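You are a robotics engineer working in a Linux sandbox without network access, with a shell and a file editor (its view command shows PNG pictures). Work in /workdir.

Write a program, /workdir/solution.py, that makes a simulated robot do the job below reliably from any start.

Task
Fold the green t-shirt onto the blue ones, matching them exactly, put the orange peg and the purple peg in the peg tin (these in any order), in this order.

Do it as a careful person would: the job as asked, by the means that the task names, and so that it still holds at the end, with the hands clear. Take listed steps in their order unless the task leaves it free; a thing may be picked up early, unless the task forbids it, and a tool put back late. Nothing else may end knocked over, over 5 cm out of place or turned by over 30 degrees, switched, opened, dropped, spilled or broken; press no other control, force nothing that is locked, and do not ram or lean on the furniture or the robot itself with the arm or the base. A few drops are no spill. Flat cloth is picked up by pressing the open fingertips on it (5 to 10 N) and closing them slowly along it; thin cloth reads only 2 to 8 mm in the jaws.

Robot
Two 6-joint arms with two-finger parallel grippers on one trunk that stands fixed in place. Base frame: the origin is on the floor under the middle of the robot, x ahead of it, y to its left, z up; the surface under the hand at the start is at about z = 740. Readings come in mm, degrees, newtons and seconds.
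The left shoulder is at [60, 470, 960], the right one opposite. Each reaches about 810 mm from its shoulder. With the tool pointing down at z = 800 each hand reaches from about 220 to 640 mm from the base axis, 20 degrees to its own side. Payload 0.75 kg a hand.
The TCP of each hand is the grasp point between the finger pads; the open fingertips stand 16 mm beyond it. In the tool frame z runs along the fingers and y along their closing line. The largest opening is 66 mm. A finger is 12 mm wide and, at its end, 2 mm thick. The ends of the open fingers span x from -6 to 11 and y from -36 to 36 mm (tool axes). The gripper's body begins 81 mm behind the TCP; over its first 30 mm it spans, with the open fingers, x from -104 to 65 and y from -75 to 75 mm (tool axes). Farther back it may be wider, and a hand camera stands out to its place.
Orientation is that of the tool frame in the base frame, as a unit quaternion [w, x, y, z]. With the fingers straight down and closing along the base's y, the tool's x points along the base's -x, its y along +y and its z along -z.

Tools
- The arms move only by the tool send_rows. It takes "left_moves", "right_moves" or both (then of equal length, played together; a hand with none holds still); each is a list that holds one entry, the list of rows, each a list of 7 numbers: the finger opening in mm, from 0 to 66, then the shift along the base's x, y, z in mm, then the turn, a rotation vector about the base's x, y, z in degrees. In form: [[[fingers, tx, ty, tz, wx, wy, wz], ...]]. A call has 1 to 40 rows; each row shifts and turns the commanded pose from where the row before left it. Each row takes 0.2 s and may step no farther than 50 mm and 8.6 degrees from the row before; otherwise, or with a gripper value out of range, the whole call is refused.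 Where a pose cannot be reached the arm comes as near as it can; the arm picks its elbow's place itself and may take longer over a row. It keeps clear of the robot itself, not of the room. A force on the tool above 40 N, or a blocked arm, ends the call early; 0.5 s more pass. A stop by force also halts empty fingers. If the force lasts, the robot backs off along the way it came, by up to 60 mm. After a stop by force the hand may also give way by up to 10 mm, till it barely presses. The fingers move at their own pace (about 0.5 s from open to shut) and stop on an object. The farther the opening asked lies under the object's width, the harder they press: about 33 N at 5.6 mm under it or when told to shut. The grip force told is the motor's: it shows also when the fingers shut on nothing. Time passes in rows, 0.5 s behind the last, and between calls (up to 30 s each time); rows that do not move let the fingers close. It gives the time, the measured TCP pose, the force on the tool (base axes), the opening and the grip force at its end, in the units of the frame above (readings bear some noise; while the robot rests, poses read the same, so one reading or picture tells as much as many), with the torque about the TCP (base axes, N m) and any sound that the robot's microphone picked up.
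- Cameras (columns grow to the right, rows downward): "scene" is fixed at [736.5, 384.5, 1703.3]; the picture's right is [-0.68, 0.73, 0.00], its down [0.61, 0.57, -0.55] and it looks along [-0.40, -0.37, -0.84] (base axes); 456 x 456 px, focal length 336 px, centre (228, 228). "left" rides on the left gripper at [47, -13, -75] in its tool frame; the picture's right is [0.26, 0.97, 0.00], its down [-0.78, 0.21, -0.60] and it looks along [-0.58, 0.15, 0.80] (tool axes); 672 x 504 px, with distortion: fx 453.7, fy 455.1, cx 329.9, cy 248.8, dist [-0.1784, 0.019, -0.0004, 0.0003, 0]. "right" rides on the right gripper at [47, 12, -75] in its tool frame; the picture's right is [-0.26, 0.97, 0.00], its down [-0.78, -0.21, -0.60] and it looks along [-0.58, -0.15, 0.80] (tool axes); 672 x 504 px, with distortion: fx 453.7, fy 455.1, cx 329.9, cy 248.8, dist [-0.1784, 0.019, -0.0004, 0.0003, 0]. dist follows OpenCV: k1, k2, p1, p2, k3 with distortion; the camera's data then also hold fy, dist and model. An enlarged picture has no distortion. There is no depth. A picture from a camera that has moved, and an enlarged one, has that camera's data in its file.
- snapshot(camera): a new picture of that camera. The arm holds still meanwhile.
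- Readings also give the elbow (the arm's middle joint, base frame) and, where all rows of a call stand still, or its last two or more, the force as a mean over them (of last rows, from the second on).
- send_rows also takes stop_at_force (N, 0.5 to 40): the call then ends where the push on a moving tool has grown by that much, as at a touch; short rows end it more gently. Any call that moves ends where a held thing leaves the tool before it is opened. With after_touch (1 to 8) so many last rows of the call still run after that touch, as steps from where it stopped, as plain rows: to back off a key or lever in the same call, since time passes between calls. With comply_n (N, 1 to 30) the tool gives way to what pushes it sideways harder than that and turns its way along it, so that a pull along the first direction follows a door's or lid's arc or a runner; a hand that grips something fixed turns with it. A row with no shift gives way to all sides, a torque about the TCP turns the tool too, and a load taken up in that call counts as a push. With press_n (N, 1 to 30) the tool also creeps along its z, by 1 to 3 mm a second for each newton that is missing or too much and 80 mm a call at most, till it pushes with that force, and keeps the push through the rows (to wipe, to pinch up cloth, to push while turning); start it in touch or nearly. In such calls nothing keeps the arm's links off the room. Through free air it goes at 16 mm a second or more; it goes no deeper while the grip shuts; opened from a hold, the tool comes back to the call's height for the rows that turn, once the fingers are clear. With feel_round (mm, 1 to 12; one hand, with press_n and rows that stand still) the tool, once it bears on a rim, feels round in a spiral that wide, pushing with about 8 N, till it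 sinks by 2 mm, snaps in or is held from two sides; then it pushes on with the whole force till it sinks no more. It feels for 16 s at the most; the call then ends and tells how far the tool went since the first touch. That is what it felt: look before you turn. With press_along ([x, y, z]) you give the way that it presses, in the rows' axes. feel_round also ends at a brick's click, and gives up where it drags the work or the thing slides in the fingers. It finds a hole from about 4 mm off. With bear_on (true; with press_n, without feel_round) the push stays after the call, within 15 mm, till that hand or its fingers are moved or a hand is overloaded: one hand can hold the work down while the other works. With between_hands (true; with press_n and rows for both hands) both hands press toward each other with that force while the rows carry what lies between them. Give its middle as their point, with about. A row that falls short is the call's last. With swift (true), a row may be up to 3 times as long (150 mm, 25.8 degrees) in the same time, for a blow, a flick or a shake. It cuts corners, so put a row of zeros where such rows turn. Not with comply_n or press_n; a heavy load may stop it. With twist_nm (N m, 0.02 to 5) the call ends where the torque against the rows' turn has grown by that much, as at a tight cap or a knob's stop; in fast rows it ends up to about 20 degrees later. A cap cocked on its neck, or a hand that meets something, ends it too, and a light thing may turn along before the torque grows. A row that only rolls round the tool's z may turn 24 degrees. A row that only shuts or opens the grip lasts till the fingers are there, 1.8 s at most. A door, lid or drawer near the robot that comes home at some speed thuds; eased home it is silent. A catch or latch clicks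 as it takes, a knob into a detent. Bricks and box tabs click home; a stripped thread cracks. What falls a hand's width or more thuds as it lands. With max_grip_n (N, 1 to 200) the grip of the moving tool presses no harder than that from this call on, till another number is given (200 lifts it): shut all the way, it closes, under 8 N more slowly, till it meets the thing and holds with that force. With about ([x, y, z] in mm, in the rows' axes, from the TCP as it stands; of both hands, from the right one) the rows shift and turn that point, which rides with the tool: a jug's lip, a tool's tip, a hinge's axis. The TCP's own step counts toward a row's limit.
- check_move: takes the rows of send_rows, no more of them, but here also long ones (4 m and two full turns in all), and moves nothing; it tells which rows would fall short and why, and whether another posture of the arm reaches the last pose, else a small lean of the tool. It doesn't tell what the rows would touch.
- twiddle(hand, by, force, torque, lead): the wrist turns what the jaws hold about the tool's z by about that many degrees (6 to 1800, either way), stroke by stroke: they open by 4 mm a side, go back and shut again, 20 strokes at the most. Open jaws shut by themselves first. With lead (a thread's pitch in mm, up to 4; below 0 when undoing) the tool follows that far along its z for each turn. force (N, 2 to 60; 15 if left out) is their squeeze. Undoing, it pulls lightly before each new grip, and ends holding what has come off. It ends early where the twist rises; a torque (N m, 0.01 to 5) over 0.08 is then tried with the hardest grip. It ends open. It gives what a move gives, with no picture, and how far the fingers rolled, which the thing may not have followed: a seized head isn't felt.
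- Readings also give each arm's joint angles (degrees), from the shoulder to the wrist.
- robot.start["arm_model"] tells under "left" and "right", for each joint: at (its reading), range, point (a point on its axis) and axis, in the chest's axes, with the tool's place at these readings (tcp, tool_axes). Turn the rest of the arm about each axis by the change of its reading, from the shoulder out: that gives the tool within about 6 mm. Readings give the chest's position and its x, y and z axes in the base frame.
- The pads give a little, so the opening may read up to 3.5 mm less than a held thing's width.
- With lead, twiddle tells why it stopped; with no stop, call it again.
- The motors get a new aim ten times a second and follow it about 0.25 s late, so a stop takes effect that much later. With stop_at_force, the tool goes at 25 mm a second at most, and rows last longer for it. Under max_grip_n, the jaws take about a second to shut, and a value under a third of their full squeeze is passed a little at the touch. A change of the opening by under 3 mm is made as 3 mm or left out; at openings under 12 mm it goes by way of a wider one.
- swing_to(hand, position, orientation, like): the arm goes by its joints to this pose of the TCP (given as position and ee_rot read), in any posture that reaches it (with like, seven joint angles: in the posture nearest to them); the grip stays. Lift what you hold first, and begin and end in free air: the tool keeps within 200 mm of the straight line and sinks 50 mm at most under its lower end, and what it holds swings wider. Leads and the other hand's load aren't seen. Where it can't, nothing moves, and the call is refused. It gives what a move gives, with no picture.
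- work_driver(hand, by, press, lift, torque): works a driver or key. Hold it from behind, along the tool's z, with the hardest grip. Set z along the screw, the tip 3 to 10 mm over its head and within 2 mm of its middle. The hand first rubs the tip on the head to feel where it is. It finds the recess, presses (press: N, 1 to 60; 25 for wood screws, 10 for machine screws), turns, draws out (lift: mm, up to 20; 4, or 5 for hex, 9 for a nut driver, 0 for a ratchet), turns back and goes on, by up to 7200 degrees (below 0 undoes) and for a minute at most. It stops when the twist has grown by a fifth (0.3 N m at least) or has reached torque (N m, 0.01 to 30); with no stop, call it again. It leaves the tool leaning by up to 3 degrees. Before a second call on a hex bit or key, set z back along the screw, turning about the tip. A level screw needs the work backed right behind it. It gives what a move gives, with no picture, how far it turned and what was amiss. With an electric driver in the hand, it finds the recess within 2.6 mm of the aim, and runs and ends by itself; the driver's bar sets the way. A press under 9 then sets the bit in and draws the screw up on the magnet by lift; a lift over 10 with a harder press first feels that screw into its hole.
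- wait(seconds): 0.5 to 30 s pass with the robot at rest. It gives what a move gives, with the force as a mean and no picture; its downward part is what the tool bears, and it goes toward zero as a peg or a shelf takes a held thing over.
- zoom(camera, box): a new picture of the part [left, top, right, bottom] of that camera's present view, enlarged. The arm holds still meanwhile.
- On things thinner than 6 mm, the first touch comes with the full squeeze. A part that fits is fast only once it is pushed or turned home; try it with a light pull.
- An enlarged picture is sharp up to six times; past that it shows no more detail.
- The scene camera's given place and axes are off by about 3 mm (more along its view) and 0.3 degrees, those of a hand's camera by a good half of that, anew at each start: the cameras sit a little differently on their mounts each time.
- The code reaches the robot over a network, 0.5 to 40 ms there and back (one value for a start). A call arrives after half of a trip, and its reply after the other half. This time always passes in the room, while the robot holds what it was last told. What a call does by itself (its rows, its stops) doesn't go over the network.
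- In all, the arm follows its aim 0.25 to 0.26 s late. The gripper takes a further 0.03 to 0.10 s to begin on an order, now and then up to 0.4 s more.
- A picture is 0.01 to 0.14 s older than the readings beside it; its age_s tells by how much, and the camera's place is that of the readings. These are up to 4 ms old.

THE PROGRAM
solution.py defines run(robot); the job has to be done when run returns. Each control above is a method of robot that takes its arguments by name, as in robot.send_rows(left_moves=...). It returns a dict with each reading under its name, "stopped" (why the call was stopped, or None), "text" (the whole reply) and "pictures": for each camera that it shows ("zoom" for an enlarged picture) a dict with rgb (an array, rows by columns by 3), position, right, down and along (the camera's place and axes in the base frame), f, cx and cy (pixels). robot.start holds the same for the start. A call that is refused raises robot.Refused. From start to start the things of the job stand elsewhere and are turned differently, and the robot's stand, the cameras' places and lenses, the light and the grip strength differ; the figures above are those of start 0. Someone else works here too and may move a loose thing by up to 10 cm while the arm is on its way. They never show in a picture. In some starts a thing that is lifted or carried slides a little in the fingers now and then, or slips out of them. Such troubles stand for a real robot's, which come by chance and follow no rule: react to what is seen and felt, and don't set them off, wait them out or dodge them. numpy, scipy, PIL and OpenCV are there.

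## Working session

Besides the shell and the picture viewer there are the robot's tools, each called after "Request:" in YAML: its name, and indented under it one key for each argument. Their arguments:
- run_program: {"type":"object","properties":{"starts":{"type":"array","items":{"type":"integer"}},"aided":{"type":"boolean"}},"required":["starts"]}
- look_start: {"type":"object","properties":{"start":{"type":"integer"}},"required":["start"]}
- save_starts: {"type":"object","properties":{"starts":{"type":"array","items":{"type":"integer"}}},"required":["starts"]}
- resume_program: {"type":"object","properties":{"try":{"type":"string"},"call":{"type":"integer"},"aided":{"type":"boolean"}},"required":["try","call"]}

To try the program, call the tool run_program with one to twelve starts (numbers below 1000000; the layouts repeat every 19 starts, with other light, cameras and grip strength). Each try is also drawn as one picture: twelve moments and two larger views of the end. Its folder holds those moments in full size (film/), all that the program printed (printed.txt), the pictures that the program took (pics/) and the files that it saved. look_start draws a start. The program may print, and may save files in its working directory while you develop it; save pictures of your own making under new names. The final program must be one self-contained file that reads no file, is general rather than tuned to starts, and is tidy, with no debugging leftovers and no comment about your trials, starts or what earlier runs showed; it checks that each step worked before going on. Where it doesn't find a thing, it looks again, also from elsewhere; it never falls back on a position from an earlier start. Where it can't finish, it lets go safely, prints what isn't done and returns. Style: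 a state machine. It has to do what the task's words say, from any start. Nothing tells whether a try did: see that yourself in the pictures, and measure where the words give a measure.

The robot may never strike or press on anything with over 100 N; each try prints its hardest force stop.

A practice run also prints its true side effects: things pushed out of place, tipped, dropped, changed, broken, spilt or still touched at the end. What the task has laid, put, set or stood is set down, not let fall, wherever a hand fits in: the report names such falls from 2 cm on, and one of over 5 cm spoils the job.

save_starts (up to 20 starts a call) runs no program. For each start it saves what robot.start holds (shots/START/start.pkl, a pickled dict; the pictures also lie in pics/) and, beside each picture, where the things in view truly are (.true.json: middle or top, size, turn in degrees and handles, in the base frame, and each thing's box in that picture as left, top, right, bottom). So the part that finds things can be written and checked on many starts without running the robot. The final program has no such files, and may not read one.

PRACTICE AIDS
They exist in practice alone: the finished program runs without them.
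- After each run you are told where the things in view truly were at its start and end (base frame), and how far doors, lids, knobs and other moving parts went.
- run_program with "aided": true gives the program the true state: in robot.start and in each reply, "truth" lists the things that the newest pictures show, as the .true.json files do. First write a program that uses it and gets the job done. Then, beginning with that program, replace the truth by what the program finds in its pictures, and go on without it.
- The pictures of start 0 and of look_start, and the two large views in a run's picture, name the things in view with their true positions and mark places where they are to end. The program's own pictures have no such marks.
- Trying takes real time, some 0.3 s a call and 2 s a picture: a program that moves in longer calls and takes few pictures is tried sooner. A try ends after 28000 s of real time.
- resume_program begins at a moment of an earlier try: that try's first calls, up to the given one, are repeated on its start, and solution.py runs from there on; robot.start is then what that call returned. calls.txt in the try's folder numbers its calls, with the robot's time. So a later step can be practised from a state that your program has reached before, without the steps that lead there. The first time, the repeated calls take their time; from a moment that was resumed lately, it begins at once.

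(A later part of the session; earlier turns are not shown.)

```bash
cd /workdir; cat dev/p3_move.py
```

```text
# ---------------------------------------------------------------- moving

FINGERTIPS = np.array([0.0, 0.0, 16.0])                 # from the TCP, in tool axes
CAMERA = np.array([47.0, 0.0, -75.0])
CLEAR_SIGHT = np.array([-0.36, 0.0, 0.93])              # the camera's line of sight past the fingers
FINGER = np.array([(x, y, z) for xs, ys, z in (((-8, 13), (-2, 5), 18), ((-14, 20), (-2, 20), -15),
                                               ((-36, 30), (-2, 44), -56)) for x in xs for y in ys])
WRIST_BEHIND_TIPS, WRIST_REACH = 216.0, 584.0
JOINTS = [0, 1, 3, 4, 5, 6]                             # those of the seven readings that move
DEAD_BAND = np.array([0.2, 1.25, 0.9, 0.1, 0.4, 0.1])   # how far each joint trails its command
HAND_CORNERS = np.array([(x, y, z) for z in (-97, -127) for x, y in
                         ((25, 75), (25, -75), (-25, 75), (-25, -75), (65, 0), (-104, 0))])


@dataclass
class Step:
    """Where a hand's fingertips go next; what is left out stays as it is."""
    tip: np.ndarray = None
    turn: Rotation = None
    opening: float = None
    rows: int = 1         # at least so many
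    stride: float = 35.0  # mm a row at most


class Arm:
    """One arm: its readings, and rows that allow for its soft, sticking joints."""

    def __init__(self, hand, start):
        model, chest = start["arm_model"][hand], np.array(start["chest position"])
        self.hand = hand
        self.zero = np.array(model["at"])[JOINTS]
        self.limits = np.array(model["range"])[JOINTS]
        self.pivots = np.array(model["point"])[JOINTS] + chest
        self.axes = np.array(model["axis"])[JOINTS]
        self.axes /= np.linalg.norm(self.axes, axis=1)[:, None]
        self.tcp = np.array(model["tcp"]) + chest
        self.tool = Rotation.from_matrix(np.array(model["tool_axes"]).T).as_matrix()
        self.shoulder = self.pivots[1]
        self.offsets = np.zeros(6)  # true joint angles less their readings
        self.read(start)
        self.opening = float(np.clip(self.width, 0, 66))
        self.start_afresh()

    def read(self, reply):
        w, x, y, z = reply[self.hand + "_ee_rot"]
        turn = Rotation.from_quat([x, y, z, w])
        tip = np.array(reply[self.hand + "_position"]) + turn.apply(FINGERTIPS)
        self.joints = self.offsets + self.solve(tip, turn, np.array(reply[self.hand + "_joint angles"])[JOINTS])
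        self.tip, self.turn = self.pose(self.joints)
        self.width = reply[self.hand + "_width"]
        self.push = reply[self.hand + "_wrist_force"][2]

    def start_afresh(self):
        """Take the measured pose for the commanded one, as the robot does after a stop."""
        self.aim, self.aim_turn, self.aim_joints = self.tip.copy(), self.turn, self.joints.copy()
        self.sent, axes, _ = self.forward(self.joints - self.offsets)
        self.sent_turn = Rotation.from_matrix(axes)
        self.slack, self.bias, self.behind = np.zeros(6), np.zeros(6), False

    def allow_for(self, offsets):
        change, self.offsets = offsets - self.offsets, offsets
        self.joints, self.aim_joints = self.joints + change, self.aim_joints + change
        self.tip, self.turn = self.pose(self.joints)
        self.aim, self.aim_turn = self.pose(self.aim_joints)

    def forward(self, joints):
        """The TCP, the tool's axes and the Jacobian at these joint angles."""
        turn, shift, axes, pivots = np.eye(3), np.zeros(3), [], []
        own_turns = Rotation.from_rotvec(self.axes * np.radians(joints - self.zero)[:, None])
        for axis, pivot, own in zip(self.axes, self.pivots, own_turns.as_matrix()):
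            axes.append(turn @ axis)
            pivots.append(turn @ pivot + shift)
            shift, turn = shift + turn @ (pivot - own @ pivot), turn @ own
        tcp, axes = turn @ self.tcp + shift, np.array(axes)
        return tcp, turn @ self.tool, np.vstack([np.cross(axes, tcp - pivots).T, 200 * axes.T])

    def pose(self, joints):
        tcp, axes, _ = self.forward(joints)
        return tcp + axes @ FINGERTIPS, Rotation.from_matrix(axes)

    def camera_error(self, eye, readings, offsets):
        """The shift and turn from where the hand's camera is read to be to where it is."""
        (read_tip, read_turn), (tip, turn) = self.pose(readings), self.pose(readings + offsets)
        turn = turn * read_turn.inv()
        return tip + turn.apply(eye - read_tip) - eye, turn

    def solve(self, tip, turn, joints):
        """Joint angles for a pose of the fingertips, found from these on."""
        goal, goal_axes = tip - turn.apply(FINGERTIPS), turn.as_matrix()
        for _ in range(30):
            tcp, axes, jacobian = self.forward(joints)
            miss = np.r_[goal - tcp, 200 * Rotation.from_matrix(goal_axes @ axes.T).as_rotvec()]
            if np.linalg.norm(miss) < 0.1:
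                break
            step = np.degrees(np.linalg.solve(jacobian.T @ jacobian + 25 * np.eye(6),
                                              jacobian.T @ miss))
            joints = joints + step * min(1, 15 / np.abs(step).max())
            joints = np.clip(joints, self.limits[:, 0] + 3, self.limits[:, 1] - 3)
        return joints

    def heading(self, tip):
        return bearing(tip - self.shoulder)

    def within_reach(self, tip, turn):
        """The pose, leaned away from the shoulder as far as it takes to reach tip, or nearly."""
        heading = self.heading(tip)
        for effort in range(80):
            near, leaned = tip - max(effort - 54, 0) * way(heading), tilt(min(effort, 54), heading) * turn
            wrist = near - leaned.apply([0, 0, WRIST_BEHIND_TIPS])
            if np.linalg.norm(wrist - self.shoulder) <= WRIST_REACH:
                return near, leaned
        raise Trouble(f"the {self.hand} hand cannot reach {np.round(tip)}")

    def give(self):
        """By how many mm a newton of downward push bends the arm at its aim."""
        return (np.linalg.norm((self.aim - self.shoulder)[:2]) / 550) ** 3

    def row(self, tip, turn, opening):
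        """The row that takes the fingertips on to this pose."""
        joints = self.solve(*self.within_reach(tip, turn), self.aim_joints)
        self.slack = np.clip(self.slack + (joints - self.aim_joints) / 0.4, -1, 1)
        self.aim, self.aim_turn, self.aim_joints, self.opening = tip, turn, joints, opening
        tcp, axes, _ = self.forward(joints - self.offsets + DEAD_BAND * self.slack + self.bias)
        shift = tcp - self.sent
        twist = (Rotation.from_matrix(axes) * self.sent_turn.inv()).as_rotvec(degrees=True)
        excess = max(np.linalg.norm(shift) / 49.5, np.linalg.norm(twist) / 8.5, 1)
        shift, twist, self.behind = shift / excess, twist / excess, excess > 1
        self.sent = self.sent + shift
        self.sent_turn = Rotation.from_rotvec(twist, degrees=True) * self.sent_turn
        return [float(value) for value in (opening, *shift, *twist)]

    def rows_needed(self, step):
        far = 0 if step.tip is None else np.linalg.norm(step.tip - self.aim)
        angle = 0 if step.turn is None else np.degrees((step.turn * self.aim_turn.inv()).magnitude())
        return int(np.ceil(max(step.rows, far / step.stride, angle / 7)))

    def rows(self, step, count):
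        tip, turn, opening = self.aim, self.aim_turn, self.opening
        shift = np.zeros(3) if step.tip is None else step.tip - tip
        twist = np.zeros(3) if step.turn is None else (step.turn * turn.inv()).as_rotvec()
        widening = 0 if step.opening is None else step.opening - opening
        return [self.row(tip + t * shift, Rotation.from_rotvec(t * twist) * turn, opening + t * widening)
                for t in np.arange(1, count + 1) / count]

    def note_press(self):
        """A press has moved the command: it now lies below the touch by the arm's give."""
        sunk = UP * (self.tip[2] - max(self.push - 3, 0) * self.give() - self.aim[2])
        self.aim, self.sent = self.aim + sunk, self.sent + sunk
        self.aim_joints = self.solve(*self.within_reach(self.aim, self.aim_turn), self.aim_joints)

    def hides(self, tip, eye, points):
        """The share of the points that the arm would hide from eye, pointing down at tip."""
        out, wrist = way(self.heading(tip)), tip + WRIST_BEHIND_TIPS * UP
        span = wrist - self.shoulder
        apart = np.linalg.norm(span)
        rise = (UP * (span @ out) - out * span[2]) / apart
        elbow = self.shoulder + span / 2 + rise * np.sqrt(max(303 ** 2 - apart ** 2 / 4, 0))
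        parts = [(p, 60) for a, b in ((self.shoulder, elbow), (elbow, wrist))
                 for p in np.linspace(a, b, 7)]
        parts += [(tip + 35 * UP, 50), (tip + 120 * UP, 95), (tip + 125 * UP + 80 * out, 55)]
        rays = (points - eye) / np.linalg.norm(points - eye, axis=1)[:, None]
        return np.any([np.linalg.norm(np.cross(rays, p - eye), axis=1) < r for p, r in parts], 0).mean()


def clears_body(tip, turn):
    """Whether the gripper keeps off the robot's trunk in this pose."""
    corners = tip + turn.apply(HAND_CORNERS)
    return not np.any((corners[:, 0] < BODY_FRONT + 18) & (corners[:, 2] < BODY_HEIGHTS[1] + 18))


class Rig:
    """Both arms and the cameras."""

    def __init__(self, robot):
        self.robot = robot
        self.scene = robot.start["pictures"]["scene"]
        self.scene_error = np.zeros(3), Rotation.identity()
        self.arm = {hand: Arm(hand, robot.start) for hand in SIDE}

    def play(self, paths, settle=False, press=None):
        """Play a list of steps for each hand. False if the robot stopped early.

        With settle, the miss at the end, in free air, is allowed for in later moves.
        With press, the tool keeps pushing down with that many newtons.
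        """
        arms = [self.arm[hand] for hand in paths]
        rows = {arm.hand: [] for arm in arms}
        for steps in zip_longest(*paths.values(), fillvalue=Step()):
            count = max(arm.rows_needed(step) for arm, step in zip(arms, steps))
            for arm, step in zip(arms, steps):
                rows[arm.hand] += arm.rows(step, count)
        while any(arm.behind for arm in arms):
            for arm in arms:
                rows[arm.hand] += arm.rows(Step(), 1)
        options = {"press_n": press, "press_along": [0, 0, -1]} if press else {}
        for first in range(0, len(rows[arms[0].hand]), 40):
            moves = {hand + "_moves": [own[first:first + 40]] for hand, own in rows.items()}
            reply = self.robot.send_rows(**moves, **options)
            for arm in self.arm.values():
                arm.read(reply)
            if reply["stopped"]:
                for arm in arms:
                    arm.start_afresh()
                return False
        for arm in arms:
            if press:
                arm.note_press()
            elif settle and np.abs(arm.aim_joints - arm.joints).max() < 4:
                arm.bias += 0.7 * np.clip(arm.aim_joints - arm.joints, -2, 2)
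        return True

    def move(self, hand, *steps, **options):
        return self.play({hand: steps}, **options)

    def route(self, hand, tip, turn, opening=None, height=110.0):
        """Steps that go over everything on the table to a pose in free air."""
        arm = self.arm[hand]
        level = max(TABLE + height, min(arm.aim[2], tip[2]))
        steps = []
        if np.linalg.norm((tip - arm.aim)[:2]) > 60:
            if arm.aim[2] < level - 5:
                steps.append(Step(np.r_[arm.aim[:2], level]))
            over = np.r_[tip[:2], max(level, tip[2])]
            steps += self.swing(arm, steps[0].tip if steps else arm.aim, over, turn)
        return steps + [Step(tip, turn, opening, rows=2, stride=25)]

    def follow(self, routes):
        if routes and not self.play(routes, settle=True):
            raise Trouble("an arm was stopped on its way")

    def travel(self, hand, *pose, **options):
        self.follow({hand: self.route(hand, *pose, **options)})

    @staticmethod
    def swing(arm, start, end, turn):
        """Steps along a line that turn the wrist the way its range allows."""
        def split(rotation):
            along = rotation.apply([0, 0, 1])
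            lean = tilt(np.degrees(np.arccos(min(-along[2], 1))), bearing(along))
            return lean.as_rotvec(), bearing((lean.inv() * rotation).apply([-1, 0, 0]))

        (lean0, yaw0), (lean1, yaw1) = split(arm.aim_turn), split(turn)
        rolled = arm.heading(start) + SIDE[arm.hand] * arm.aim_joints[-1]
        yaw0 = rolled + wrap(yaw0 - rolled)
        yaw1 = arm.heading(end) + wrap(yaw1 - arm.heading(end))
        count = 1 + int(abs(yaw1 - yaw0) // 60)
        return [Step(start + t * (end - start), Rotation.from_rotvec(lean0 + t * (lean1 - lean0))
                     * fingers_down(yaw0 + t * (yaw1 - yaw0)), stride=45)
                for t in np.arange(1, count + 1) / count]

    def park(self, region, hands=tuple(SIDE)):
        """Raise the hands to their own sides, where they hide least of a region."""
        points = np.array([spot(x, y, 10) for x in np.linspace(*region[:2], 9)
                           for y in np.linspace(*region[2:], 9)])
        routes = {}
        for hand in hands:
            arm = self.arm[hand]
            places = [arm.shoulder - 20 * UP + reach * way(SIDE[hand] * angle)
                      for angle in (-45, -20, 0, 20, 45) for reach in (330, 430)]
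            place = min(places, key=lambda p: arm.hides(p, self.scene["position"], points)
                        + np.linalg.norm(p - arm.aim) / 50000)
            if np.linalg.norm(place - arm.aim) > 1:
                routes[hand] = self.route(hand, place, fingers_down(arm.heading(place)))
        self.follow(routes)

    def scene_view(self, region, height):
        corners = project(self.scene, [spot(x, y, height) for x in region[:2] for y in region[2:]])
        size = np.array(self.scene["rgb"].shape[1::-1])
        low, high = np.clip(corners.min(0), 0, size), np.clip(corners.max(0), 0, size)
        half = np.clip((high - low).max(), 60, size.min()) / 2
        middle = np.clip((low + high) / 2, half, size - half)
        box = [int(edge) for edge in (*(middle - half), *(middle + half))]
        picture = self.robot.zoom(camera="scene", box=box)["pictures"]["zoom"]
        return TopView(corrected(picture, *self.scene_error), region, height)

    def overhead_view(self, hand, region, height):
        """The view from a hand's camera held straight over the middle of a region."""
        middle = spot(np.mean(region[:2]), np.mean(region[2:]), height + 370)
        yaw = self.arm[hand].heading(middle) + SIDE[hand] * 150
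        turn = fingers_down(yaw, 33, yaw + 180)
        self.travel(hand, middle + turn.apply(FINGERTIPS - CAMERA), turn, opening=66)
        return self.hand_view(hand, region, height)

    def hand_view(self, hand, region, height):
        arm, picture = self.arm[hand], self.robot.snapshot(camera=hand)["pictures"][hand]
        error = arm.camera_error(np.array(picture["position"]), arm.joints - arm.offsets, arm.offsets)
        picture = corrected(picture, *error)
        picture["rgb"] = np.array(picture["rgb"])
        for side in (1, -1):
            finger = arm.tip + arm.turn.apply((FINGER + (0, arm.width / 2, 0)) * (1, side, 1) - FINGERTIPS)
            cv2.fillConvexPoly(picture["rgb"], cv2.convexHull(np.int32(project(picture, finger))), 0)
        return TopView(picture, region, height)

    def calibrate(self, sightings, frame):
        """Find the joints' offsets and the scene camera's error that make all sightings of the
        open shirt agree, and allow for them from now on. False if they cannot be made to agree."""
        def split(values):
            return (dict(zip(SIDE, values[:12].reshape(2, 6))),
                    (values[12:15], Rotation.from_rotvec(values[15:18], degrees=True)))

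        def gaps(values):
            offsets, scene_error = split(values)
            outline = Frame(*values[18:] + (frame.x, frame.y, frame.yaw)).to_base(open_shape())
            for hand, readings, eye, rays in sightings:
                shift, turn = self.arm[hand].camera_error(eye, readings, offsets[hand]) if hand else scene_error
                turned = turn.apply(rays)
                points = eye + shift + turned * (rays[:, 2:] - shift[2]) / turned[:, 2:]
                yield from_polygon(points, outline)[0]

        def misses(values, scale):
            return np.r_[scale * np.arctan(np.concatenate(list(gaps(values))) / scale) / 3, values / usual]

        usual = np.repeat([1.2, 2.5, 1.2, 2.5, 3, 0.25, 10], 3)
        values = np.zeros(len(usual))
        for scale in (30, 4):
            values = least_squares(misses, values, x_scale=usual, max_nfev=15, args=(scale,)).x
        if np.mean([np.mean(np.abs(own) < 4) > 0.7 for own in gaps(values)]) < 0.8:
            return False
        offsets, self.scene_error = split(values)
        for hand, arm in self.arm.items():
            arm.allow_for(offsets[hand])
        return True
```

```bash
cd /workdir; cat dev/p4_job.py
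```

```text
# ---------------------------------------------------------------- the job

PEGS = ("orange", "purple")
SHIRT_REGION = (150, 760, -480, 320)
STRIP_REGION = (160, 720, -480, 200)
PILE_REGION = (150, 600, -760, -220)
TIN_REGION = (360, 800, -700, -180)
PEG_REGIONS = ((150, 700, -160, 580), (150, 760, -720, -100))
FOLDING_PLACE = spot(208, -2)    # of the hem's middle: both hands reach every fold from here
RELAY = spot(340, 0)             # both hands reach a peg that lies here
SLEEVE_GRIP = (336.0, 228.0)     # u, v
PEG_CARRY = 38.0
# Looks at the open shirt: at which (u, v), with what roll and lean of the hand, leaning which way.
CALIBRATION_LOOKS = ((260, 170, -90, 35, -60), (360, 180, -45, 20, 30), (40, 150, 0, 50, -90),
                     (360, 180, 45, 20, 0), (360, 180, 45, 50, -60))

PILE_HEIGHT = 42.0

P = dict(du=20, half=93, arc=0.5, hem_v=-4, scoop=0, roll=190, hem_u=40, crease=208, loss=14, lift=0.65, hem_bite=26, slip=5, hem_z=35, peak=80, lean=35, bite=42, lay=50, end_z=26, end_v=12, grip_u=112, high=0.8, late=40)


class State(Enum):
    CALIBRATE = auto()
    CLEAR_PEGS = auto()
    CENTRE_SHIRT = auto()
    FOLD_RIGHT = auto()
    FOLD_LEFT = auto()
    FOLD_HEM = auto()
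    BRING_ALONGSIDE = auto()
    STACK = auto()
    SQUARE_UP = auto()
    FETCH_PEG = auto()
    STOW_PEG = auto()
    DONE = auto()


class Job:
    """The state machine. Each state's method does one step, checks it and names the next state."""

    MOST_VISITS = 8

    def __init__(self, robot):
        self.rig = Rig(robot)
        self.visits = Counter()
        self.shirt = None
        self.pile = None
        self.packet_place = None
        self.stacked = False
        self.pegs_left = list(PEGS)

    def run(self, state=State.CALIBRATE):
        while state is not State.DONE:
            self.visits[state] += 1
            if self.visits[state] > self.MOST_VISITS:
                raise Trouble(f"the step {state.name} does not succeed")
            state = getattr(self, state.name.lower())()

    # ---- finding things

    def views(self, region, height):
        """Views of a region: from the scene camera, then from a hand that looks down on it."""
        self.rig.park(region)
        yield self.rig.scene_view(region, height)
        x, y = np.mean(region[:2]), np.mean(region[2:])
        hand = "left" if y > 0 else "right"
        quarter = (region[3] - region[2]) / 4
        for across in (0, quarter, -quarter):
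            tip = spot(np.clip(x - 110, 310, 450), SIDE[hand] * max(SIDE[hand] * (y + across), 20), 250)
            self.rig.travel(hand, tip, fingers_down(0, 18, 180), opening=66)
            yield self.rig.hand_view(hand, region, height)

    def find(self, name, see, regions, height):
        for region in regions:
            for view in self.views(region, height):
                found = see(view)
                if found is not None:
                    return found
        raise Trouble(f"the {name} is not to be seen")

    def find_shirt(self, shape, sizes=(), heights=(2, 4), region=SHIRT_REGION):
        self.shirt = self.find("shirt", lambda view: see_shirt(view, shape, sizes, heights),
                               [region], np.mean(heights))

    def find_peg(self, colour):
        return self.find(colour + " peg", lambda view: see_peg(view, colour), PEG_REGIONS, 8)

    def calibrate(self):
        """Learn how the arms' readings and the scene camera are off, from looks at the open shirt."""
        def from_scene():
            self.rig.park(SHIRT_REGION)
            view = self.rig.scene_view(SHIRT_REGION, 3)
            return None, None, view.eye, rays_to_rim(view, 90)

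        self.find_shirt(open_shape)
        frame, sightings = self.shirt.frame, [from_scene()]
        for u, v, roll, lean, toward in CALIBRATION_LOOKS:
            routes = {}
            for hand, side in SIDE.items():
                point = frame.at(u, side * v)
                heading = self.rig.arm[hand].heading(point)
                turn = fingers_down(heading + side * roll, lean, heading + side * toward)
                tip = point + turn.apply(FINGERTIPS - CAMERA - 270 * CLEAR_SIGHT)
                routes[hand] = self.rig.route(hand, tip, turn, opening=66)
            self.rig.follow(routes)
            for hand, arm in self.rig.arm.items():
                view = self.rig.hand_view(hand, SHIRT_REGION, 3)
                sightings.append((hand, arm.joints, view.eye, rays_to_rim(view, 60)))
        sightings.append(from_scene())
        agreed = self.rig.calibrate([s for s in sightings if len(s[-1]) > 20], frame)
        return State.CLEAR_PEGS if agreed or self.visits[State.CALIBRATE] == 3 else State.CALIBRATE

    # ---- making room

    def pull_needed(self):
        """The shift that brings the open shirt within reach of both hands, if it isn't."""
        pull = FOLDING_PLACE - self.shirt.frame.at(0, 0)
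        pull[1] -= 330 * np.sin(np.radians(self.shirt.frame.yaw))
        return pull if abs(pull[0]) > 13 or abs(pull[1]) > 16 else np.zeros(3)

    def room_for(self, peg):
        """How far a peg lies from where the shirt is pulled and its sleeve taken."""
        pull = self.pull_needed()
        points = peg.to_base([(u, 0) for u in (-44, -22, 0, 22, 44)])
        gaps = [from_polygon(points, self.shirt.outline() + t * pull[:2])[0].min()
                for t in np.linspace(0, 1, 6)]
        finger = self.shirt.frame.at(SLEEVE_GRIP[0], SLEEVE_GRIP[1] + 46) + pull
        return min(*gaps, np.linalg.norm(points - finger[:2], axis=1).min() - 12)

    def clear_pegs(self):
        self.find_shirt(open_shape)
        pegs = {colour: self.find_peg(colour) for colour in PEGS}
        for colour, peg in pegs.items():
            if self.room_for(peg) < 24:
                other = next(p for c, p in pegs.items() if c != colour)
                places = [Frame(x, y, peg.yaw) for x in range(300, 580, 30) for y in range(240, 540, 30)]
                places = [p for p in places if self.room_for(p) > 60
                          and np.hypot(p.x - other.x, p.y - other.y) > 125]
                place = min(places, key=lambda p: np.hypot(p.x - peg.x, p.y - peg.y))
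                if self.pick_peg("left", colour, peg, [self.shirt.outline(), other.to_base(PEG.outline)]):
                    self.set_peg("left", place.at(0, 0))
                return State.CLEAR_PEGS
        return State.CENTRE_SHIRT

    def centre_shirt(self):
        """Slide the shirt by its leading part, under the fingertips of one hand."""
        pull = self.pull_needed()
        if not pull.any():
            return State.FOLD_RIGHT
        start = self.shirt.frame.at(SHIRT_MIDDLE, 0) + 130 * pull / np.linalg.norm(pull)
        hand = "left" if start[1] > -70 else "right"
        arm = self.rig.arm[hand]
        self.rig.travel(hand, start + 45 * UP, fingers_down(arm.heading(start)), opening=50)
        self.touch_down(hand, start)
        self.rig.move(hand, Step(arm.aim + pull * (1 + 6 / np.linalg.norm(pull)), stride=14), press=5)
        self.rig.move(hand, Step(np.r_[arm.tip[:2], TABLE + 60], stride=20))
        return State.CLEAR_PEGS

    # ---- handling cloth

    def touch_down(self, hand, tip, force=6):
        self.rig.move(hand, Step(tip + 20 * UP, stride=20), Step(tip + 7 * UP, rows=2))
        self.rig.move(hand, Step(rows=5), press=force)

    def hover(self, hand, tip, turn, opening, height):
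        """Hold the fingertips a little over tip, and return the view from there."""
        self.rig.travel(hand, tip + 65 * UP, turn, opening)
        self.rig.move(hand, Step(tip + 40 * UP, rows=2), settle=True)
        return self.rig.hand_view(hand, around(tip, 115 if height > 15 else 65), height)

    def pinch(self, hand, grip, inward, turn, opening, bite=None, thickness=0.0, scoop=0.0):
        """Pin the cloth at grip with one finger and sweep its edge up with the other.

        Returns where the grip was made, or None if the jaws came up empty.
        """
        arm, across = self.rig.arm[hand], turn.apply([0, 1, 0])
        back = across * np.sign(across @ way(inward)) * (-1, -1, 1)
        view = self.hover(hand, grip + back * opening / 2 - scoop * way(inward) + thickness / 2 * UP, turn, opening,
                          5 + thickness / 3)
        if bite is None:
            shift = see_shift(view, shirt_rim(view), self.shirt.outline())
        else:
            depth = see_edge(view, grip - bite * way(inward), inward)
            shift = None if depth is None else depth * way(inward)
        if shift is not None:
            grip = grip + shift
        self.touch_down(hand, grip + back * opening / 2 - scoop * way(inward))
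        under = arm.aim + scoop * way(inward) + max(arm.push - 12, 0) * arm.give() * UP
        shut = under - back * opening / 2
        closed = self.rig.move(hand, *[Step(under, stride=8)] * bool(scoop), Step(shut + back * 6.5, opening=13, rows=3),
                               Step(shut, opening=0), Step(rows=2), press=None if back[2] > 0.25 else 6)
        if closed and self.holds_cloth(hand):
            return grip
        self.rig.move(hand, Step(opening=25), Step(arm.aim + 50 * UP))
        return None

    def holds_cloth(self, hand):
        return self.rig.arm[hand].width > 0.6

    def fold_side(self, hand):
        """Carry a sleeve over the body in a low arc; that side of the shirt rolls in after it."""
        frame, side, arm = self.shirt.frame, SIDE[hand], self.rig.arm[hand]
        u, v = SLEEVE_GRIP
        inward, ahead = way(frame.yaw - side * 90), way(frame.yaw)
        grip = self.pinch(hand, frame.at(u, side * v), bearing(inward), fingers_down(frame.yaw), 44)
        if grip is None:
            return
        radius = v - P["half"] - 5
        arc = []
        for angle in np.radians(np.arange(22.5, 181, 22.5)):
            done = (1 - np.cos(angle)) / 2
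            arc.append(Step(grip + (5 + 2 * radius * done) * inward + P["du"] * done ** 2 * ahead
                            + (4 + 28 * done + P["arc"] * radius * np.sin(angle)) * UP, stride=25))
        self.rig.move(hand, *arc)
        beyond = arm.aim + 22 * inward - 8 * ahead
        self.rig.move(hand, Step(opening=35), Step(), Step(beyond, stride=15),
                      Step(beyond + 70 * UP - 30 * way(arm.heading(beyond))))

    def fold_right(self):
        self.fold_side("right")
        self.find_shirt(one_side_shape, [FOLDED_WIDTH / 2] * 2, (3, 7), STRIP_REGION)
        return State.FOLD_LEFT

    def fold_left(self):
        self.fold_side("left")
        self.find_shirt(strip_shape, [FOLDED_WIDTH / 2] * 2, (5, 13), STRIP_REGION)
        return State.FOLD_HEM

    def fold_hem(self):
        """Take both edges near the hem and turn that half over like a page, rolling the wrists."""
        shirt, frame = self.shirt, self.shirt.frame
        nearest = min(frame.at(0, v)[0] for v in (-70, 70))
        u = max(P["hem_u"], 240 - nearest)
        first_pitch = np.clip((270 - nearest - u) / 2, 0, 15)

        def turn(hand, lean, done):
            pitch = first_pitch - (first_pitch + 12) * done
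            return tilt(pitch, frame.yaw + 180) * fingers_down(
                frame.yaw + SIDE[hand] * (P["roll"] * done - 12), lean, frame.yaw - SIDE[hand] * 90)

        grips = {}
        for hand in ("right", "left"):
            inward = frame.yaw - SIDE[hand] * 90
            edge = frame.at(u, SIDE[hand] * shirt.half_width(u))
            for bite in P["hem_bite"] + np.array([0, 8, 8]):
                grips[hand] = self.pinch(hand, edge + bite * way(inward), inward, turn(hand, 5, 0), bite + 21, bite)
                if grips[hand] is not None:
                    break
            else:
                raise Trouble("the shirt's edge cannot be picked up")
            grips[hand] = grips[hand] - P["slip"] * way(inward)
            self.rig.move(hand, Step(grips[hand] + 16 * UP + 6 * way(frame.yaw), turn(hand, 48, 0), rows=9))
        radius = P["crease"] - u - P["loss"] / 2
        astray = frame.to_own(sum(grips.values()) / 2)[1] - P["hem_v"]
        arcs = {hand: [] for hand in grips}
        for angle in range(15, 181, 15):
            done, rise = angle / 180, np.sin(np.radians(angle))
            shift = ((6 * (1 - done) + radius * (1 - np.cos(np.radians(angle)))) * way(frame.yaw)
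                     - astray * done * way(frame.yaw + 90)
                     + (16 + (P["hem_z"] - 16) * done + P["lift"] * radius * rise) * UP)
            for hand, grip in grips.items():
                arcs[hand].append(Step(grip + shift, turn(hand, 48 + (P["peak"] - 48) * rise, done)))
        self.rig.play(arcs)
        self.note("halved")
        out = {hand: way(frame.yaw + SIDE[hand] * 85) for hand in grips}
        self.rig.play({hand: [Step(opening=24), Step(),
                              Step(self.rig.arm[hand].aim + 45 * out[hand] + 18 * UP, stride=15),
                              Step(self.rig.arm[hand].aim + 80 * out[hand] + 90 * UP)] for hand in grips})
        self.packet_place = frame.at(SHIRT_LENGTH - FOLDED_LENGTH / 2, 0)
        return State.BRING_ALONGSIDE

    def bring_alongside(self):
        """Slide the folded shirt under the fingertips to the pile's side."""
        self.pile = self.pile or self.find("pile", see_pile, [PILE_REGION], 25)
        self.find_shirt(packet_shape, [FOLDED_WIDTH / 2], (6, 19), around(self.packet_place, 170))
        frame, arm = self.shirt.frame, self.rig.arm["right"]
        start = frame.at(0, 0)
        goal = self.pile.at(0, FOLDED_WIDTH + 15)
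        goal[0] = max(goal[0], BODY_FRONT + FOLDED_LENGTH / 2 + 12)
        angle = self.pile.yaw - frame.yaw
        if np.linalg.norm(goal - start) < 22 and abs(angle) < 7:
            return State.STACK
        yaw = arm.heading(start) - angle / 2
        self.rig.travel("right", start + 70 * UP, fingers_down(yaw), opening=66)
        self.touch_down("right", start + 12 * UP, force=8)
        self.packet_place = goal
        goal = goal + 12 * (goal - start) / np.linalg.norm(goal - start)
        steps, level = [], (arm.aim[2] - TABLE) * UP
        if start[0] > goal[0] + 60:
            steps = [Step(spot(goal[0] + 30, max(start[1] - 80, goal[1])) + level, stride=15)]
        self.rig.move("right", *steps, Step(goal + level, fingers_down(yaw + angle), stride=15), press=8)
        self.rig.move("right", Step(np.r_[arm.tip[:2], TABLE + 80], stride=20))
        return State.BRING_ALONGSIDE

    def stack(self):
        """Take the folded shirt by its far side and turn it over onto the pile like a page."""
        frame, arm, bite = self.shirt.frame, self.rig.arm["right"], P["bite"] + P["scoop"]
        fold, half = self.shirt.shape[0]
        aim = frame.at(fold + P["grip_u"], half - bite)
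        grip = self.pinch("right", aim, frame.yaw - 90, fingers_down(frame.yaw, P["lean"], frame.yaw - 90),
                          66, bite, thickness=40, scoop=P["scoop"])
        if grip is None:
            raise Trouble("missed")
        pile = self.pile
        self.note("grabbed")
        u, v = pile.to_own(grip)
        end_u, end_v = P["grip_u"] - FOLDED_LENGTH / 2, -frame.to_own(grip)[1] - P["end_v"]
        radius = 2 * half - bite
        path = []
        for done, rise, lean in ((0.04, 0.4, -35), (0.16, 0.75, -30), (0.32, 0.95, -15), (0.5, 1, 0), (0.66, 0.95, 15), (0.82, 0.72, 32)):
            path.append((u + (end_u - u) * min(done / 0.66, 1), v + (end_v - v) * done,
                         8 + (PILE_HEIGHT + P["end_z"] - 8) * done * (1 - rise) + rise * (P["high"] * radius + P["late"] * (done - 0.5)), lean))
        path += [(end_u, end_v + 18, PILE_HEIGHT + P["end_z"] + 16, P["lay"] - 5),
                 (end_u, end_v, PILE_HEIGHT + P["end_z"], P["lay"])]
        steps = [Step(pile.at(*place), fingers_down(pile.yaw, lean, pile.yaw + 90), stride=16)
                 for *place, lean in path]
        for name, part in (("over", slice(0, 4)), ("leaning", slice(4, 6)), ("laid", slice(6, 8))):
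            self.rig.move("right", *steps[part])
            self.note(name)
        back = arm.aim_turn.apply([0, 0, -1])
        self.rig.move("right", Step(opening=24), Step(), Step(arm.aim + 55 * back - 15 * UP, stride=15),
                      Step(arm.aim + 80 * back + 60 * UP))
        return State.SQUARE_UP

    def note(self, name):
        pass

    def square_up(self):
        region = around(self.pile.at(0, 0), 190)
        see_shirt(self.rig.overhead_view("right", region, 55), packet_shape, [FOLDED_WIDTH / 2], (50, 60))
        self.rig.park(region)
        see_shirt(self.rig.scene_view(region, 55), packet_shape, [FOLDED_WIDTH / 2], (48, 61))
        self.stacked = True
        return State.FETCH_PEG

    # ---- handling pegs

    def peg_grip(self, hand, peg, obstacles):
        """Where along a peg, and with what turn, the hand takes it with most room."""
        def room(along):
            fingers = peg.to_base([(along, v) for v in (-24, 24)])
            gaps = [from_polygon(fingers, outline)[0].min() for outline in obstacles]
            return min(*gaps, peg.at(along, 0)[0] - BODY_FRONT - 35, 20) - abs(along) / 10

        tip = peg.at(max((0, -10, 10, -20, 20), key=room), 0, 3)
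        heading = self.rig.arm[hand].heading(tip)
        yaw = heading + wrap(peg.yaw - heading, 180)
        turns = [fingers_down(yaw, lean, 180) for lean in (0, 8, 16, 24)]
        return tip, next((turn for turn in turns if clears_body(tip, turn)), turns[-1])

    def holds_peg(self, hand):
        return 9 < self.rig.arm[hand].width < 26

    def pick_peg(self, hand, colour, peg, obstacles=()):
        """Take a peg up off the table. False if it is no longer there or was missed."""
        arm = self.rig.arm[hand]
        for _ in range(4):
            tip, turn = self.peg_grip(hand, peg, obstacles)
            self.rig.travel(hand, tip + 75 * UP, turn, opening=46)
            self.rig.move(hand, Step(tip + 50 * UP, rows=2), settle=True)
            seen = see_peg(self.rig.hand_view(hand, around(tip, 150), 8), colour)
            if seen is None:
                return False
            moved = np.hypot(seen.x - peg.x, seen.y - peg.y) > 20 or abs(wrap(seen.yaw - peg.yaw, 180)) > 15
            peg = seen
            if not moved:
                break
        tip, turn = self.peg_grip(hand, peg, obstacles)
        self.rig.move(hand, Step(tip + 30 * UP, turn, rows=2))
        self.touch_down(hand, tip, force=3)
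        tip[2] = arm.tip[2] + 4
        self.rig.move(hand, Step(tip, rows=2), Step(opening=22, rows=2), Step(opening=0), Step())
        if self.holds_peg(hand):
            clear = np.r_[max(tip[0], 270), tip[1:]]
            self.rig.move(hand, Step(tip + 12 * UP, rows=2), Step(clear + 12 * UP, stride=20),
                          Step(clear + PEG_CARRY * UP, rows=2))
        if self.holds_peg(hand):
            return True
        self.rig.move(hand, Step(opening=46), Step(arm.aim + 70 * UP))
        return False

    def set_peg(self, hand, place):
        """Carry the peg low to a place on the table and set it down there."""
        arm = self.rig.arm[hand]
        self.rig.move(hand, Step(place + PEG_CARRY * UP, stride=30), settle=True)
        if self.holds_peg(hand):
            self.touch_down(hand, place + 5 * UP, force=3)
        self.let_go_of_peg(hand)

    def let_go_of_peg(self, hand):
        arm = self.rig.arm[hand]
        level = np.r_[arm.aim[:2], arm.tip[2]]
        self.rig.move(hand, Step(level), Step(opening=22), Step(level + 25 * UP, rows=2),
                      Step(level + 85 * UP, stride=30))

    def fetch_peg(self):
        """Bring the next peg to where the right hand reaches it."""
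        if not self.pegs_left:
            self.rig.park(TIN_REGION)
            return State.DONE
        colour = self.pegs_left[0]
        peg = self.find_peg(colour)
        if np.linalg.norm((peg.at(0, 0) - self.rig.arm["right"].shoulder)[:2]) < 590:
            return State.STOW_PEG
        if self.pick_peg("left", colour, peg):
            self.set_peg("left", RELAY)
        return State.FETCH_PEG

    def stow_peg(self):
        """Set the next peg down in the tin, lengthwise, each peg on its own side."""
        colour, arm = self.pegs_left[0], self.rig.arm["right"]
        tin = self.find("tin", see_tin, [TIN_REGION], 30)
        if not self.pick_peg("right", colour, self.find_peg(colour)):
            return State.FETCH_PEG
        across = 11 if colour == PEGS[0] else -11
        self.rig.move("right", Step(spot(520, -150, PEG_CARRY), stride=30))
        for _ in range(4):
            heading = arm.heading(tin.at(0, 0))
            yaw = heading + wrap(tin.yaw - heading, 180)
            self.rig.travel("right", tin.at(0, across, 80) - 62 * way(yaw), fingers_down(yaw), height=80)
            seen = see_tin(self.rig.hand_view("right", around(tin.at(0, 0), 170), 45))
            if seen is None:
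                tin = self.find("tin", see_tin, [TIN_REGION], 30)
                continue
            seen.yaw = tin.yaw + wrap(seen.yaw - tin.yaw, 180)
            moved = np.hypot(seen.x - tin.x, seen.y - tin.y) > 20 or abs(seen.yaw - tin.yaw) > 12
            tin = seen
            if not moved:
                break
        yaw += wrap(tin.yaw - yaw, 180)
        self.rig.move("right", Step(tin.at(0, across, 78), fingers_down(yaw), rows=2),
                      Step(tin.at(0, across, 62), rows=2), settle=True)
        self.touch_down("right", tin.at(0, across, 8), force=3)
        self.let_go_of_peg("right")
        self.rig.hand_view("right", around(tin.at(0, 0), 100), 12)
        self.pegs_left.pop(0)
        return State.FETCH_PEG


def run(robot):
    job = Job(robot)
    try:
        job.run()
    except (Trouble, robot.Refused) as trouble:
        print("Not finished:", trouble)
```

```bash
cd /workdir; cat dev/hook.py dev/e.py dev/fake.py
```

```text
# ======== dev hooks
import os, re, pickle, glob, time, traceback, json
from PIL import Image
np.set_printoptions(precision=0, suppress=True, linewidth=200)
START=int(re.search(r'start(\d+)',os.getcwd()).group(1)); VAR=START//19
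LOG=open('log.txt','w'); CLOCK=[0.]; TRUTH={}; NV=[0]; JOB=[None]
def log(*a): LOG.write(f'{CLOCK[0]:6.1f} '+' '.join(map(str,a))+'\n'); LOG.flush()
print=log
class Spy:
    def __init__(s,robot): s.r=robot; s.start=robot.start; s.Refused=robot.Refused; s.n=0; s.take(s.start)
    def take(s,r):
        CLOCK[0]=r.get('clock',CLOCK[0]); s.last=r; seen={}
        for o in r.get('truth') or []:
            if o['name'] not in seen or o.get('centre',[0,0,0])[2]>seen[o['name']].get('centre',[0,0,0])[2]: seen[o['name']]=o
        TRUTH.update(seen); return r
    def __getattr__(s,k):
        f=getattr(s.r,k)
        def g(**kw): s.n+=1; return s.take(f(**kw))
        return g
def wrapf(obj,name,after):
    f=getattr(obj,name) if not isinstance(obj,dict) else obj[name]
    def g(*a,**k):
        r=f(*a,**k); after(r,*a,**k); return r
    if isinstance(obj,dict): obj[name]=g
    else: setattr(obj,name,g)
import sys
def caller():
    f=sys._getframe(2); out=[]
    while f and len(out)<2:
        if f.f_code.co_name not in ('g','move','play','<lambda>','views','find','<dictcomp>','follow'): out.append(f.f_code.co_name)
        f=f.f_back
    return '<'.join(out)
def _play(r,s,paths,**k):
    for h in paths:
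        a=s.arm[h]; log(f"  {caller()} {h[0]} tip={a.tip} e={a.tip-a.aim} Fz={a.push:.0f} w={a.width}{' press' if k.get('press') else ''}",'' if r else 'STOP '+s.robot.last['stopped'][:130])
wrapf(Rig,'play',_play)
def save(v,name,polys=(),pts=None):
    im=v.rgb.copy()
    for Q in polys: cv2.polylines(im,[np.int32((Q-v.corner)[:,::-1])],True,(255,255,255),1)
    if pts is not None and len(pts): q=np.int32(pts-v.corner); im[q[:,0],q[:,1]]=(255,0,255)
    NV[0]+=1; Image.fromarray(im[::-1,::-1]).save(f'top_{NV[0]:02d}_{name}.png')
def fr(f): return 'None' if f is None else f'({f.x:.0f},{f.y:.0f},{f.yaw:.1f})'
def tshirt():
    o=TRUTH.get('green t-shirt')
    return '' if not o else f"| true hem {o['own_corners'][0]} {o['own_corners'][1]} neck {o['neck']} top {o['top_z']}".replace('.0','')
def tblue():
    o=TRUTH.get('folded blue t-shirt')
    return '' if not o else f"blue {o['centre'][:2]} {o['yaw']}".replace('.0','')
def _solid(r,v,c,solid,yaws=None):
    o=TRUTH.get({'blue':'folded blue t-shirt','red':'peg tin'}.get(c,c+' peg'),{})
    log('SEE',c,'hand' if v.eye[2]<1300 else 'scene',fr(r),'| true',o.get('centre'),o.get('yaw'))
    if r is None or v.eye[2]<1300 or c=='blue': save(v,c,[v.silhouette(solid,r)] if r else [])
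def _shirt(r,v,shape,sizes,heights):
    name='end' if v.z>780 else shape.__name__[:-6]
    if r is None: log('SEE',name,None); save(v,name); return
    log('SEE',name,fr(r.frame),r.shape[:2].ravel()[1:] if sizes else '',f'share {r.share:.2f}',tshirt())
    polys=[r.outline()]
    if name=='end' and JOB[0].pile:
        p=JOB[0].pile; polys=[p.to_base(np.array([(114.5,94.5),(114.5,-94.5),(-114.5,-94.5),(-114.5,94.5)]))]
        q=p.to_own(shirt_rim(v)); log('   END centre on pile',p.to_own(r.frame.at(0,0)),f'yaw {r.frame.yaw-p.yaw:.1f}','extent',q.min(0),q.max(0),tblue())
    save(v,name,polys)
def _shift(r,v,rim,outline): log('SEE shift',r); save(v,'shift',[outline+(r[:2] if r is not None else 0)],rim)
def _edge(r,v,edge,inward): log('SEE edge',r if r is None else round(r)); save(v,'shift',[Frame(*edge[:2],inward).to_base([(r or 0,-40),(r or 0,40)])],shirt_rim(v))
G=globals(); wrapf(G,'see_edge',_edge); wrapf(G,'see_solid',_solid); wrapf(G,'see_shirt',_shirt); wrapf(G,'see_shift',_shift)
wrapf(Rig,'calibrate',lambda r,s,si,f:log('CAL',r,[len(x[-1]) for x in si],*[np.array2string(a,precision=1) for a in (s.arm['left'].offsets,s.arm['right'].offsets,s.scene_error[0],s.scene_error[1].as_rotvec(degrees=True)*10)]))
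def _note(s,name):
    a=s.rig.arm['right']; uv=project(s.rig.scene,a.tip-[0,0,min(80,a.tip[2]-760)]); d=s.rig.scene['f']*210/np.linalg.norm(a.tip-s.rig.scene['position']); d=min(d,227); uv=np.clip(uv,d,456-d)
    r=s.rig.robot.zoom(camera='scene',box=[int(x) for x in (*(uv-d),*(uv+d))]); NV[0]+=1
    Image.fromarray(r['pictures']['zoom']['rgb']).save(f'top_{NV[0]:02d}_{name}.png'); log('NOTE',name,tshirt(),tblue())
Job.note=_note
def mark(job,state):
    d=dict(clock=CLOCK[0],state=state.name,scene=job.rig.scene,serr=job.rig.scene_error,arms={h:dict(a.__dict__) for h,a in job.rig.arm.items()},
           job={k:(('F',v.x,v.y,v.yaw) if isinstance(v,Frame) else ('S',v.frame.x,v.frame.y,v.frame.yaw,v.shape) if isinstance(v,Shirt) else v) for k,v in job.__dict__.items() if k not in('rig','visits')})
    try: pickle.dump(d,open(f'mark_{job.rig.robot.n}.pkl','wb'))
    except Exception as e: log('no mark',e)
    log('STATE',state.name,'call',job.rig.robot.n)
for _s in State:
    if hasattr(Job,_s.name.lower()):
        def _mk(st,f):
            def g(s):
                if st.name in STOP_AT: raise Trouble('dev stop')
                mark(s,st); return f(s)
            return g
        setattr(Job,_s.name.lower(),_mk(_s,getattr(Job,_s.name.lower())))
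STOP_AT=[]; FIRST=[State.CALIBRATE]
def run(robot):
    spy=Spy(robot)
    try:
        setup(); log({k:v for k,v in P.items()})
        if spy.start['clock']>0.5:
            d=min((pickle.load(open(f,'rb')) for f in glob.glob(f'/workdir/runs/{RESUME[0]}_start{START}/mark_*.pkl')),key=lambda d:abs(d['clock']-spy.start['clock']))
            job=Job.__new__(Job); job.visits=Counter(); job.rig=Rig.__new__(Rig); job.rig.robot=spy; job.rig.scene=d['scene']; job.rig.scene_error=d['serr']; job.rig.arm={}
            for h,a in d['arms'].items(): job.rig.arm[h]=Arm.__new__(Arm); job.rig.arm[h].__dict__.update(a)
            for k,v in d['job'].items():
                setattr(job,k,Frame(*v[1:]) if isinstance(v,tuple) and v[0]=='F' else Shirt(Frame(*v[1:4]),v[4],1) if isinstance(v,tuple) and v[0]=='S' else v)
            FIRST[0]=State[d['state']]; log('resumed',d['clock'],d['state'])
        else: job=Job(spy)
        JOB[0]=job; job.run(FIRST[0]); log('FINISHED')
    except Trouble as t: log('TROUBLE',t)
    except Exception: log(traceback.format_exc()[-900:])
RESUME=['*']
RESUME=['*']
def setup():
    STOP_AT.append('FETCH_PEG')
    V=[dict(bite=42),dict(bite=48)]
    L=[229,232,233,234,243,231,235,237,228,230,238,241]
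    if START in L: P.update(V[L.index(START)%2])
"""offline kinematic dry run: python3 dev/fake.py LAYOUT  (ideal arm, pictures are the start's)"""
import sys,os,pickle,builtins,copy
k=int(sys.argv[1]); d=f'/tmp/x_start{k}'; os.makedirs(d,exist_ok=True); os.chdir(d); os.system('rm -f top_* mark_*')
exec(open('/workdir/solution.py').read())
class Fake:
    class Refused(Exception): pass
    def __init__(s):
        s.start=pickle.load(open(f'/workdir/shots/{k%19}/start.pkl','rb')); s.r=dict(s.start); s.k={h:Arm(h,s.start) for h in SIDE}; s.worst=0
    def send_rows(s,**kw):
        for h in SIDE:
            for r in kw.get(h+'_moves',[[]])[0]:
                assert np.linalg.norm(r[1:4])<=50 and np.linalg.norm(r[4:])<=8.6 and 0<=r[0]<=66,r
            if h+'_moves' in kw:
                a=JOB[0].rig.arm[h]; p,R,_=a.forward(a.aim_joints); q=Rotation.from_matrix(R).as_quat(); n=len(kw[h+'_moves'][0])
                s.r[h+'_position']=list(p); s.r[h+'_ee_rot']=[q[3],*q[:3]]; j=np.zeros(7); j[JOINTS]=a.aim_joints; s.r[h+'_joint angles']=list(j)
                s.r[h+'_width']=max(a.opening,15 if 'peg' in caller()+sys._getframe(3).f_code.co_name+sys._getframe(4).f_code.co_name+sys._getframe(5).f_code.co_name+sys._getframe(6).f_code.co_name else 3)
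        s.r['clock']+=.2*n+.5; return dict(s.r)
    def zoom(s,**kw): return dict(pictures=dict(zoom=s.start['pictures']['scene']))
    def snapshot(s,camera): return dict(pictures={camera:s.start['pictures']['scene']})
_row=Arm.row
def row(s,tip,turn,o):
    q0=s.aim_joints.copy(); r=_row(s,tip,turn,o); p,R,_=s.forward(s.aim_joints); e=np.linalg.norm(p+R@FINGERTIPS-tip); er=np.degrees((Rotation.from_matrix(R)*s.within_reach(tip,turn)[1].inv()).magnitude())
    c=tip+Rotation.from_matrix(R).apply(HAND_CORNERS); hit=((c[:,0]<190)&(c[:,2]<848)).any() or c[:,2].min()<748
    if e>2 or er>3 or hit or np.abs(s.aim_joints-q0).max()>26: log('   !!',s.hand,tip,s.aim_joints,f'e={e:.0f} er={er:.0f} dq={np.abs(s.aim_joints-q0).max():.0f} hit={hit} low={c[:,2].min():.0f}')
    return r
Arm.row=row
Job.note=lambda s,n:None
_fs=Job.find_shirt
def fs(s,shape,sizes=(),heights=0,region=SHIRT_REGION):
    if not sizes: _fs(s,shape); s.shirt.frame=Frame(s.shirt.frame.x,s.shirt.frame.y,s.shirt.frame.yaw) if not s.pull_needed().any() else s.shirt.frame.shifted(s.pull_needed()); return
    s.rig.lastp=s.rig.arm['right'].aim; s.rig.park(region); f=s.shirt.frame; s.shirt=Shirt(f if shape is not packet_shape else Frame(*s.packet_place[:2],s.pile.yaw),shape(*sizes),1)
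Job.find_shirt=fs
Job.room_for=lambda s,p:100
Rig.calibrate=lambda *a:True
see_edge=lambda *a:0.
see_shift=lambda v,r,o:np.zeros(3)
if len(sys.argv)>2: FIRST[0]=State[sys.argv[2]]
run(Fake())
```

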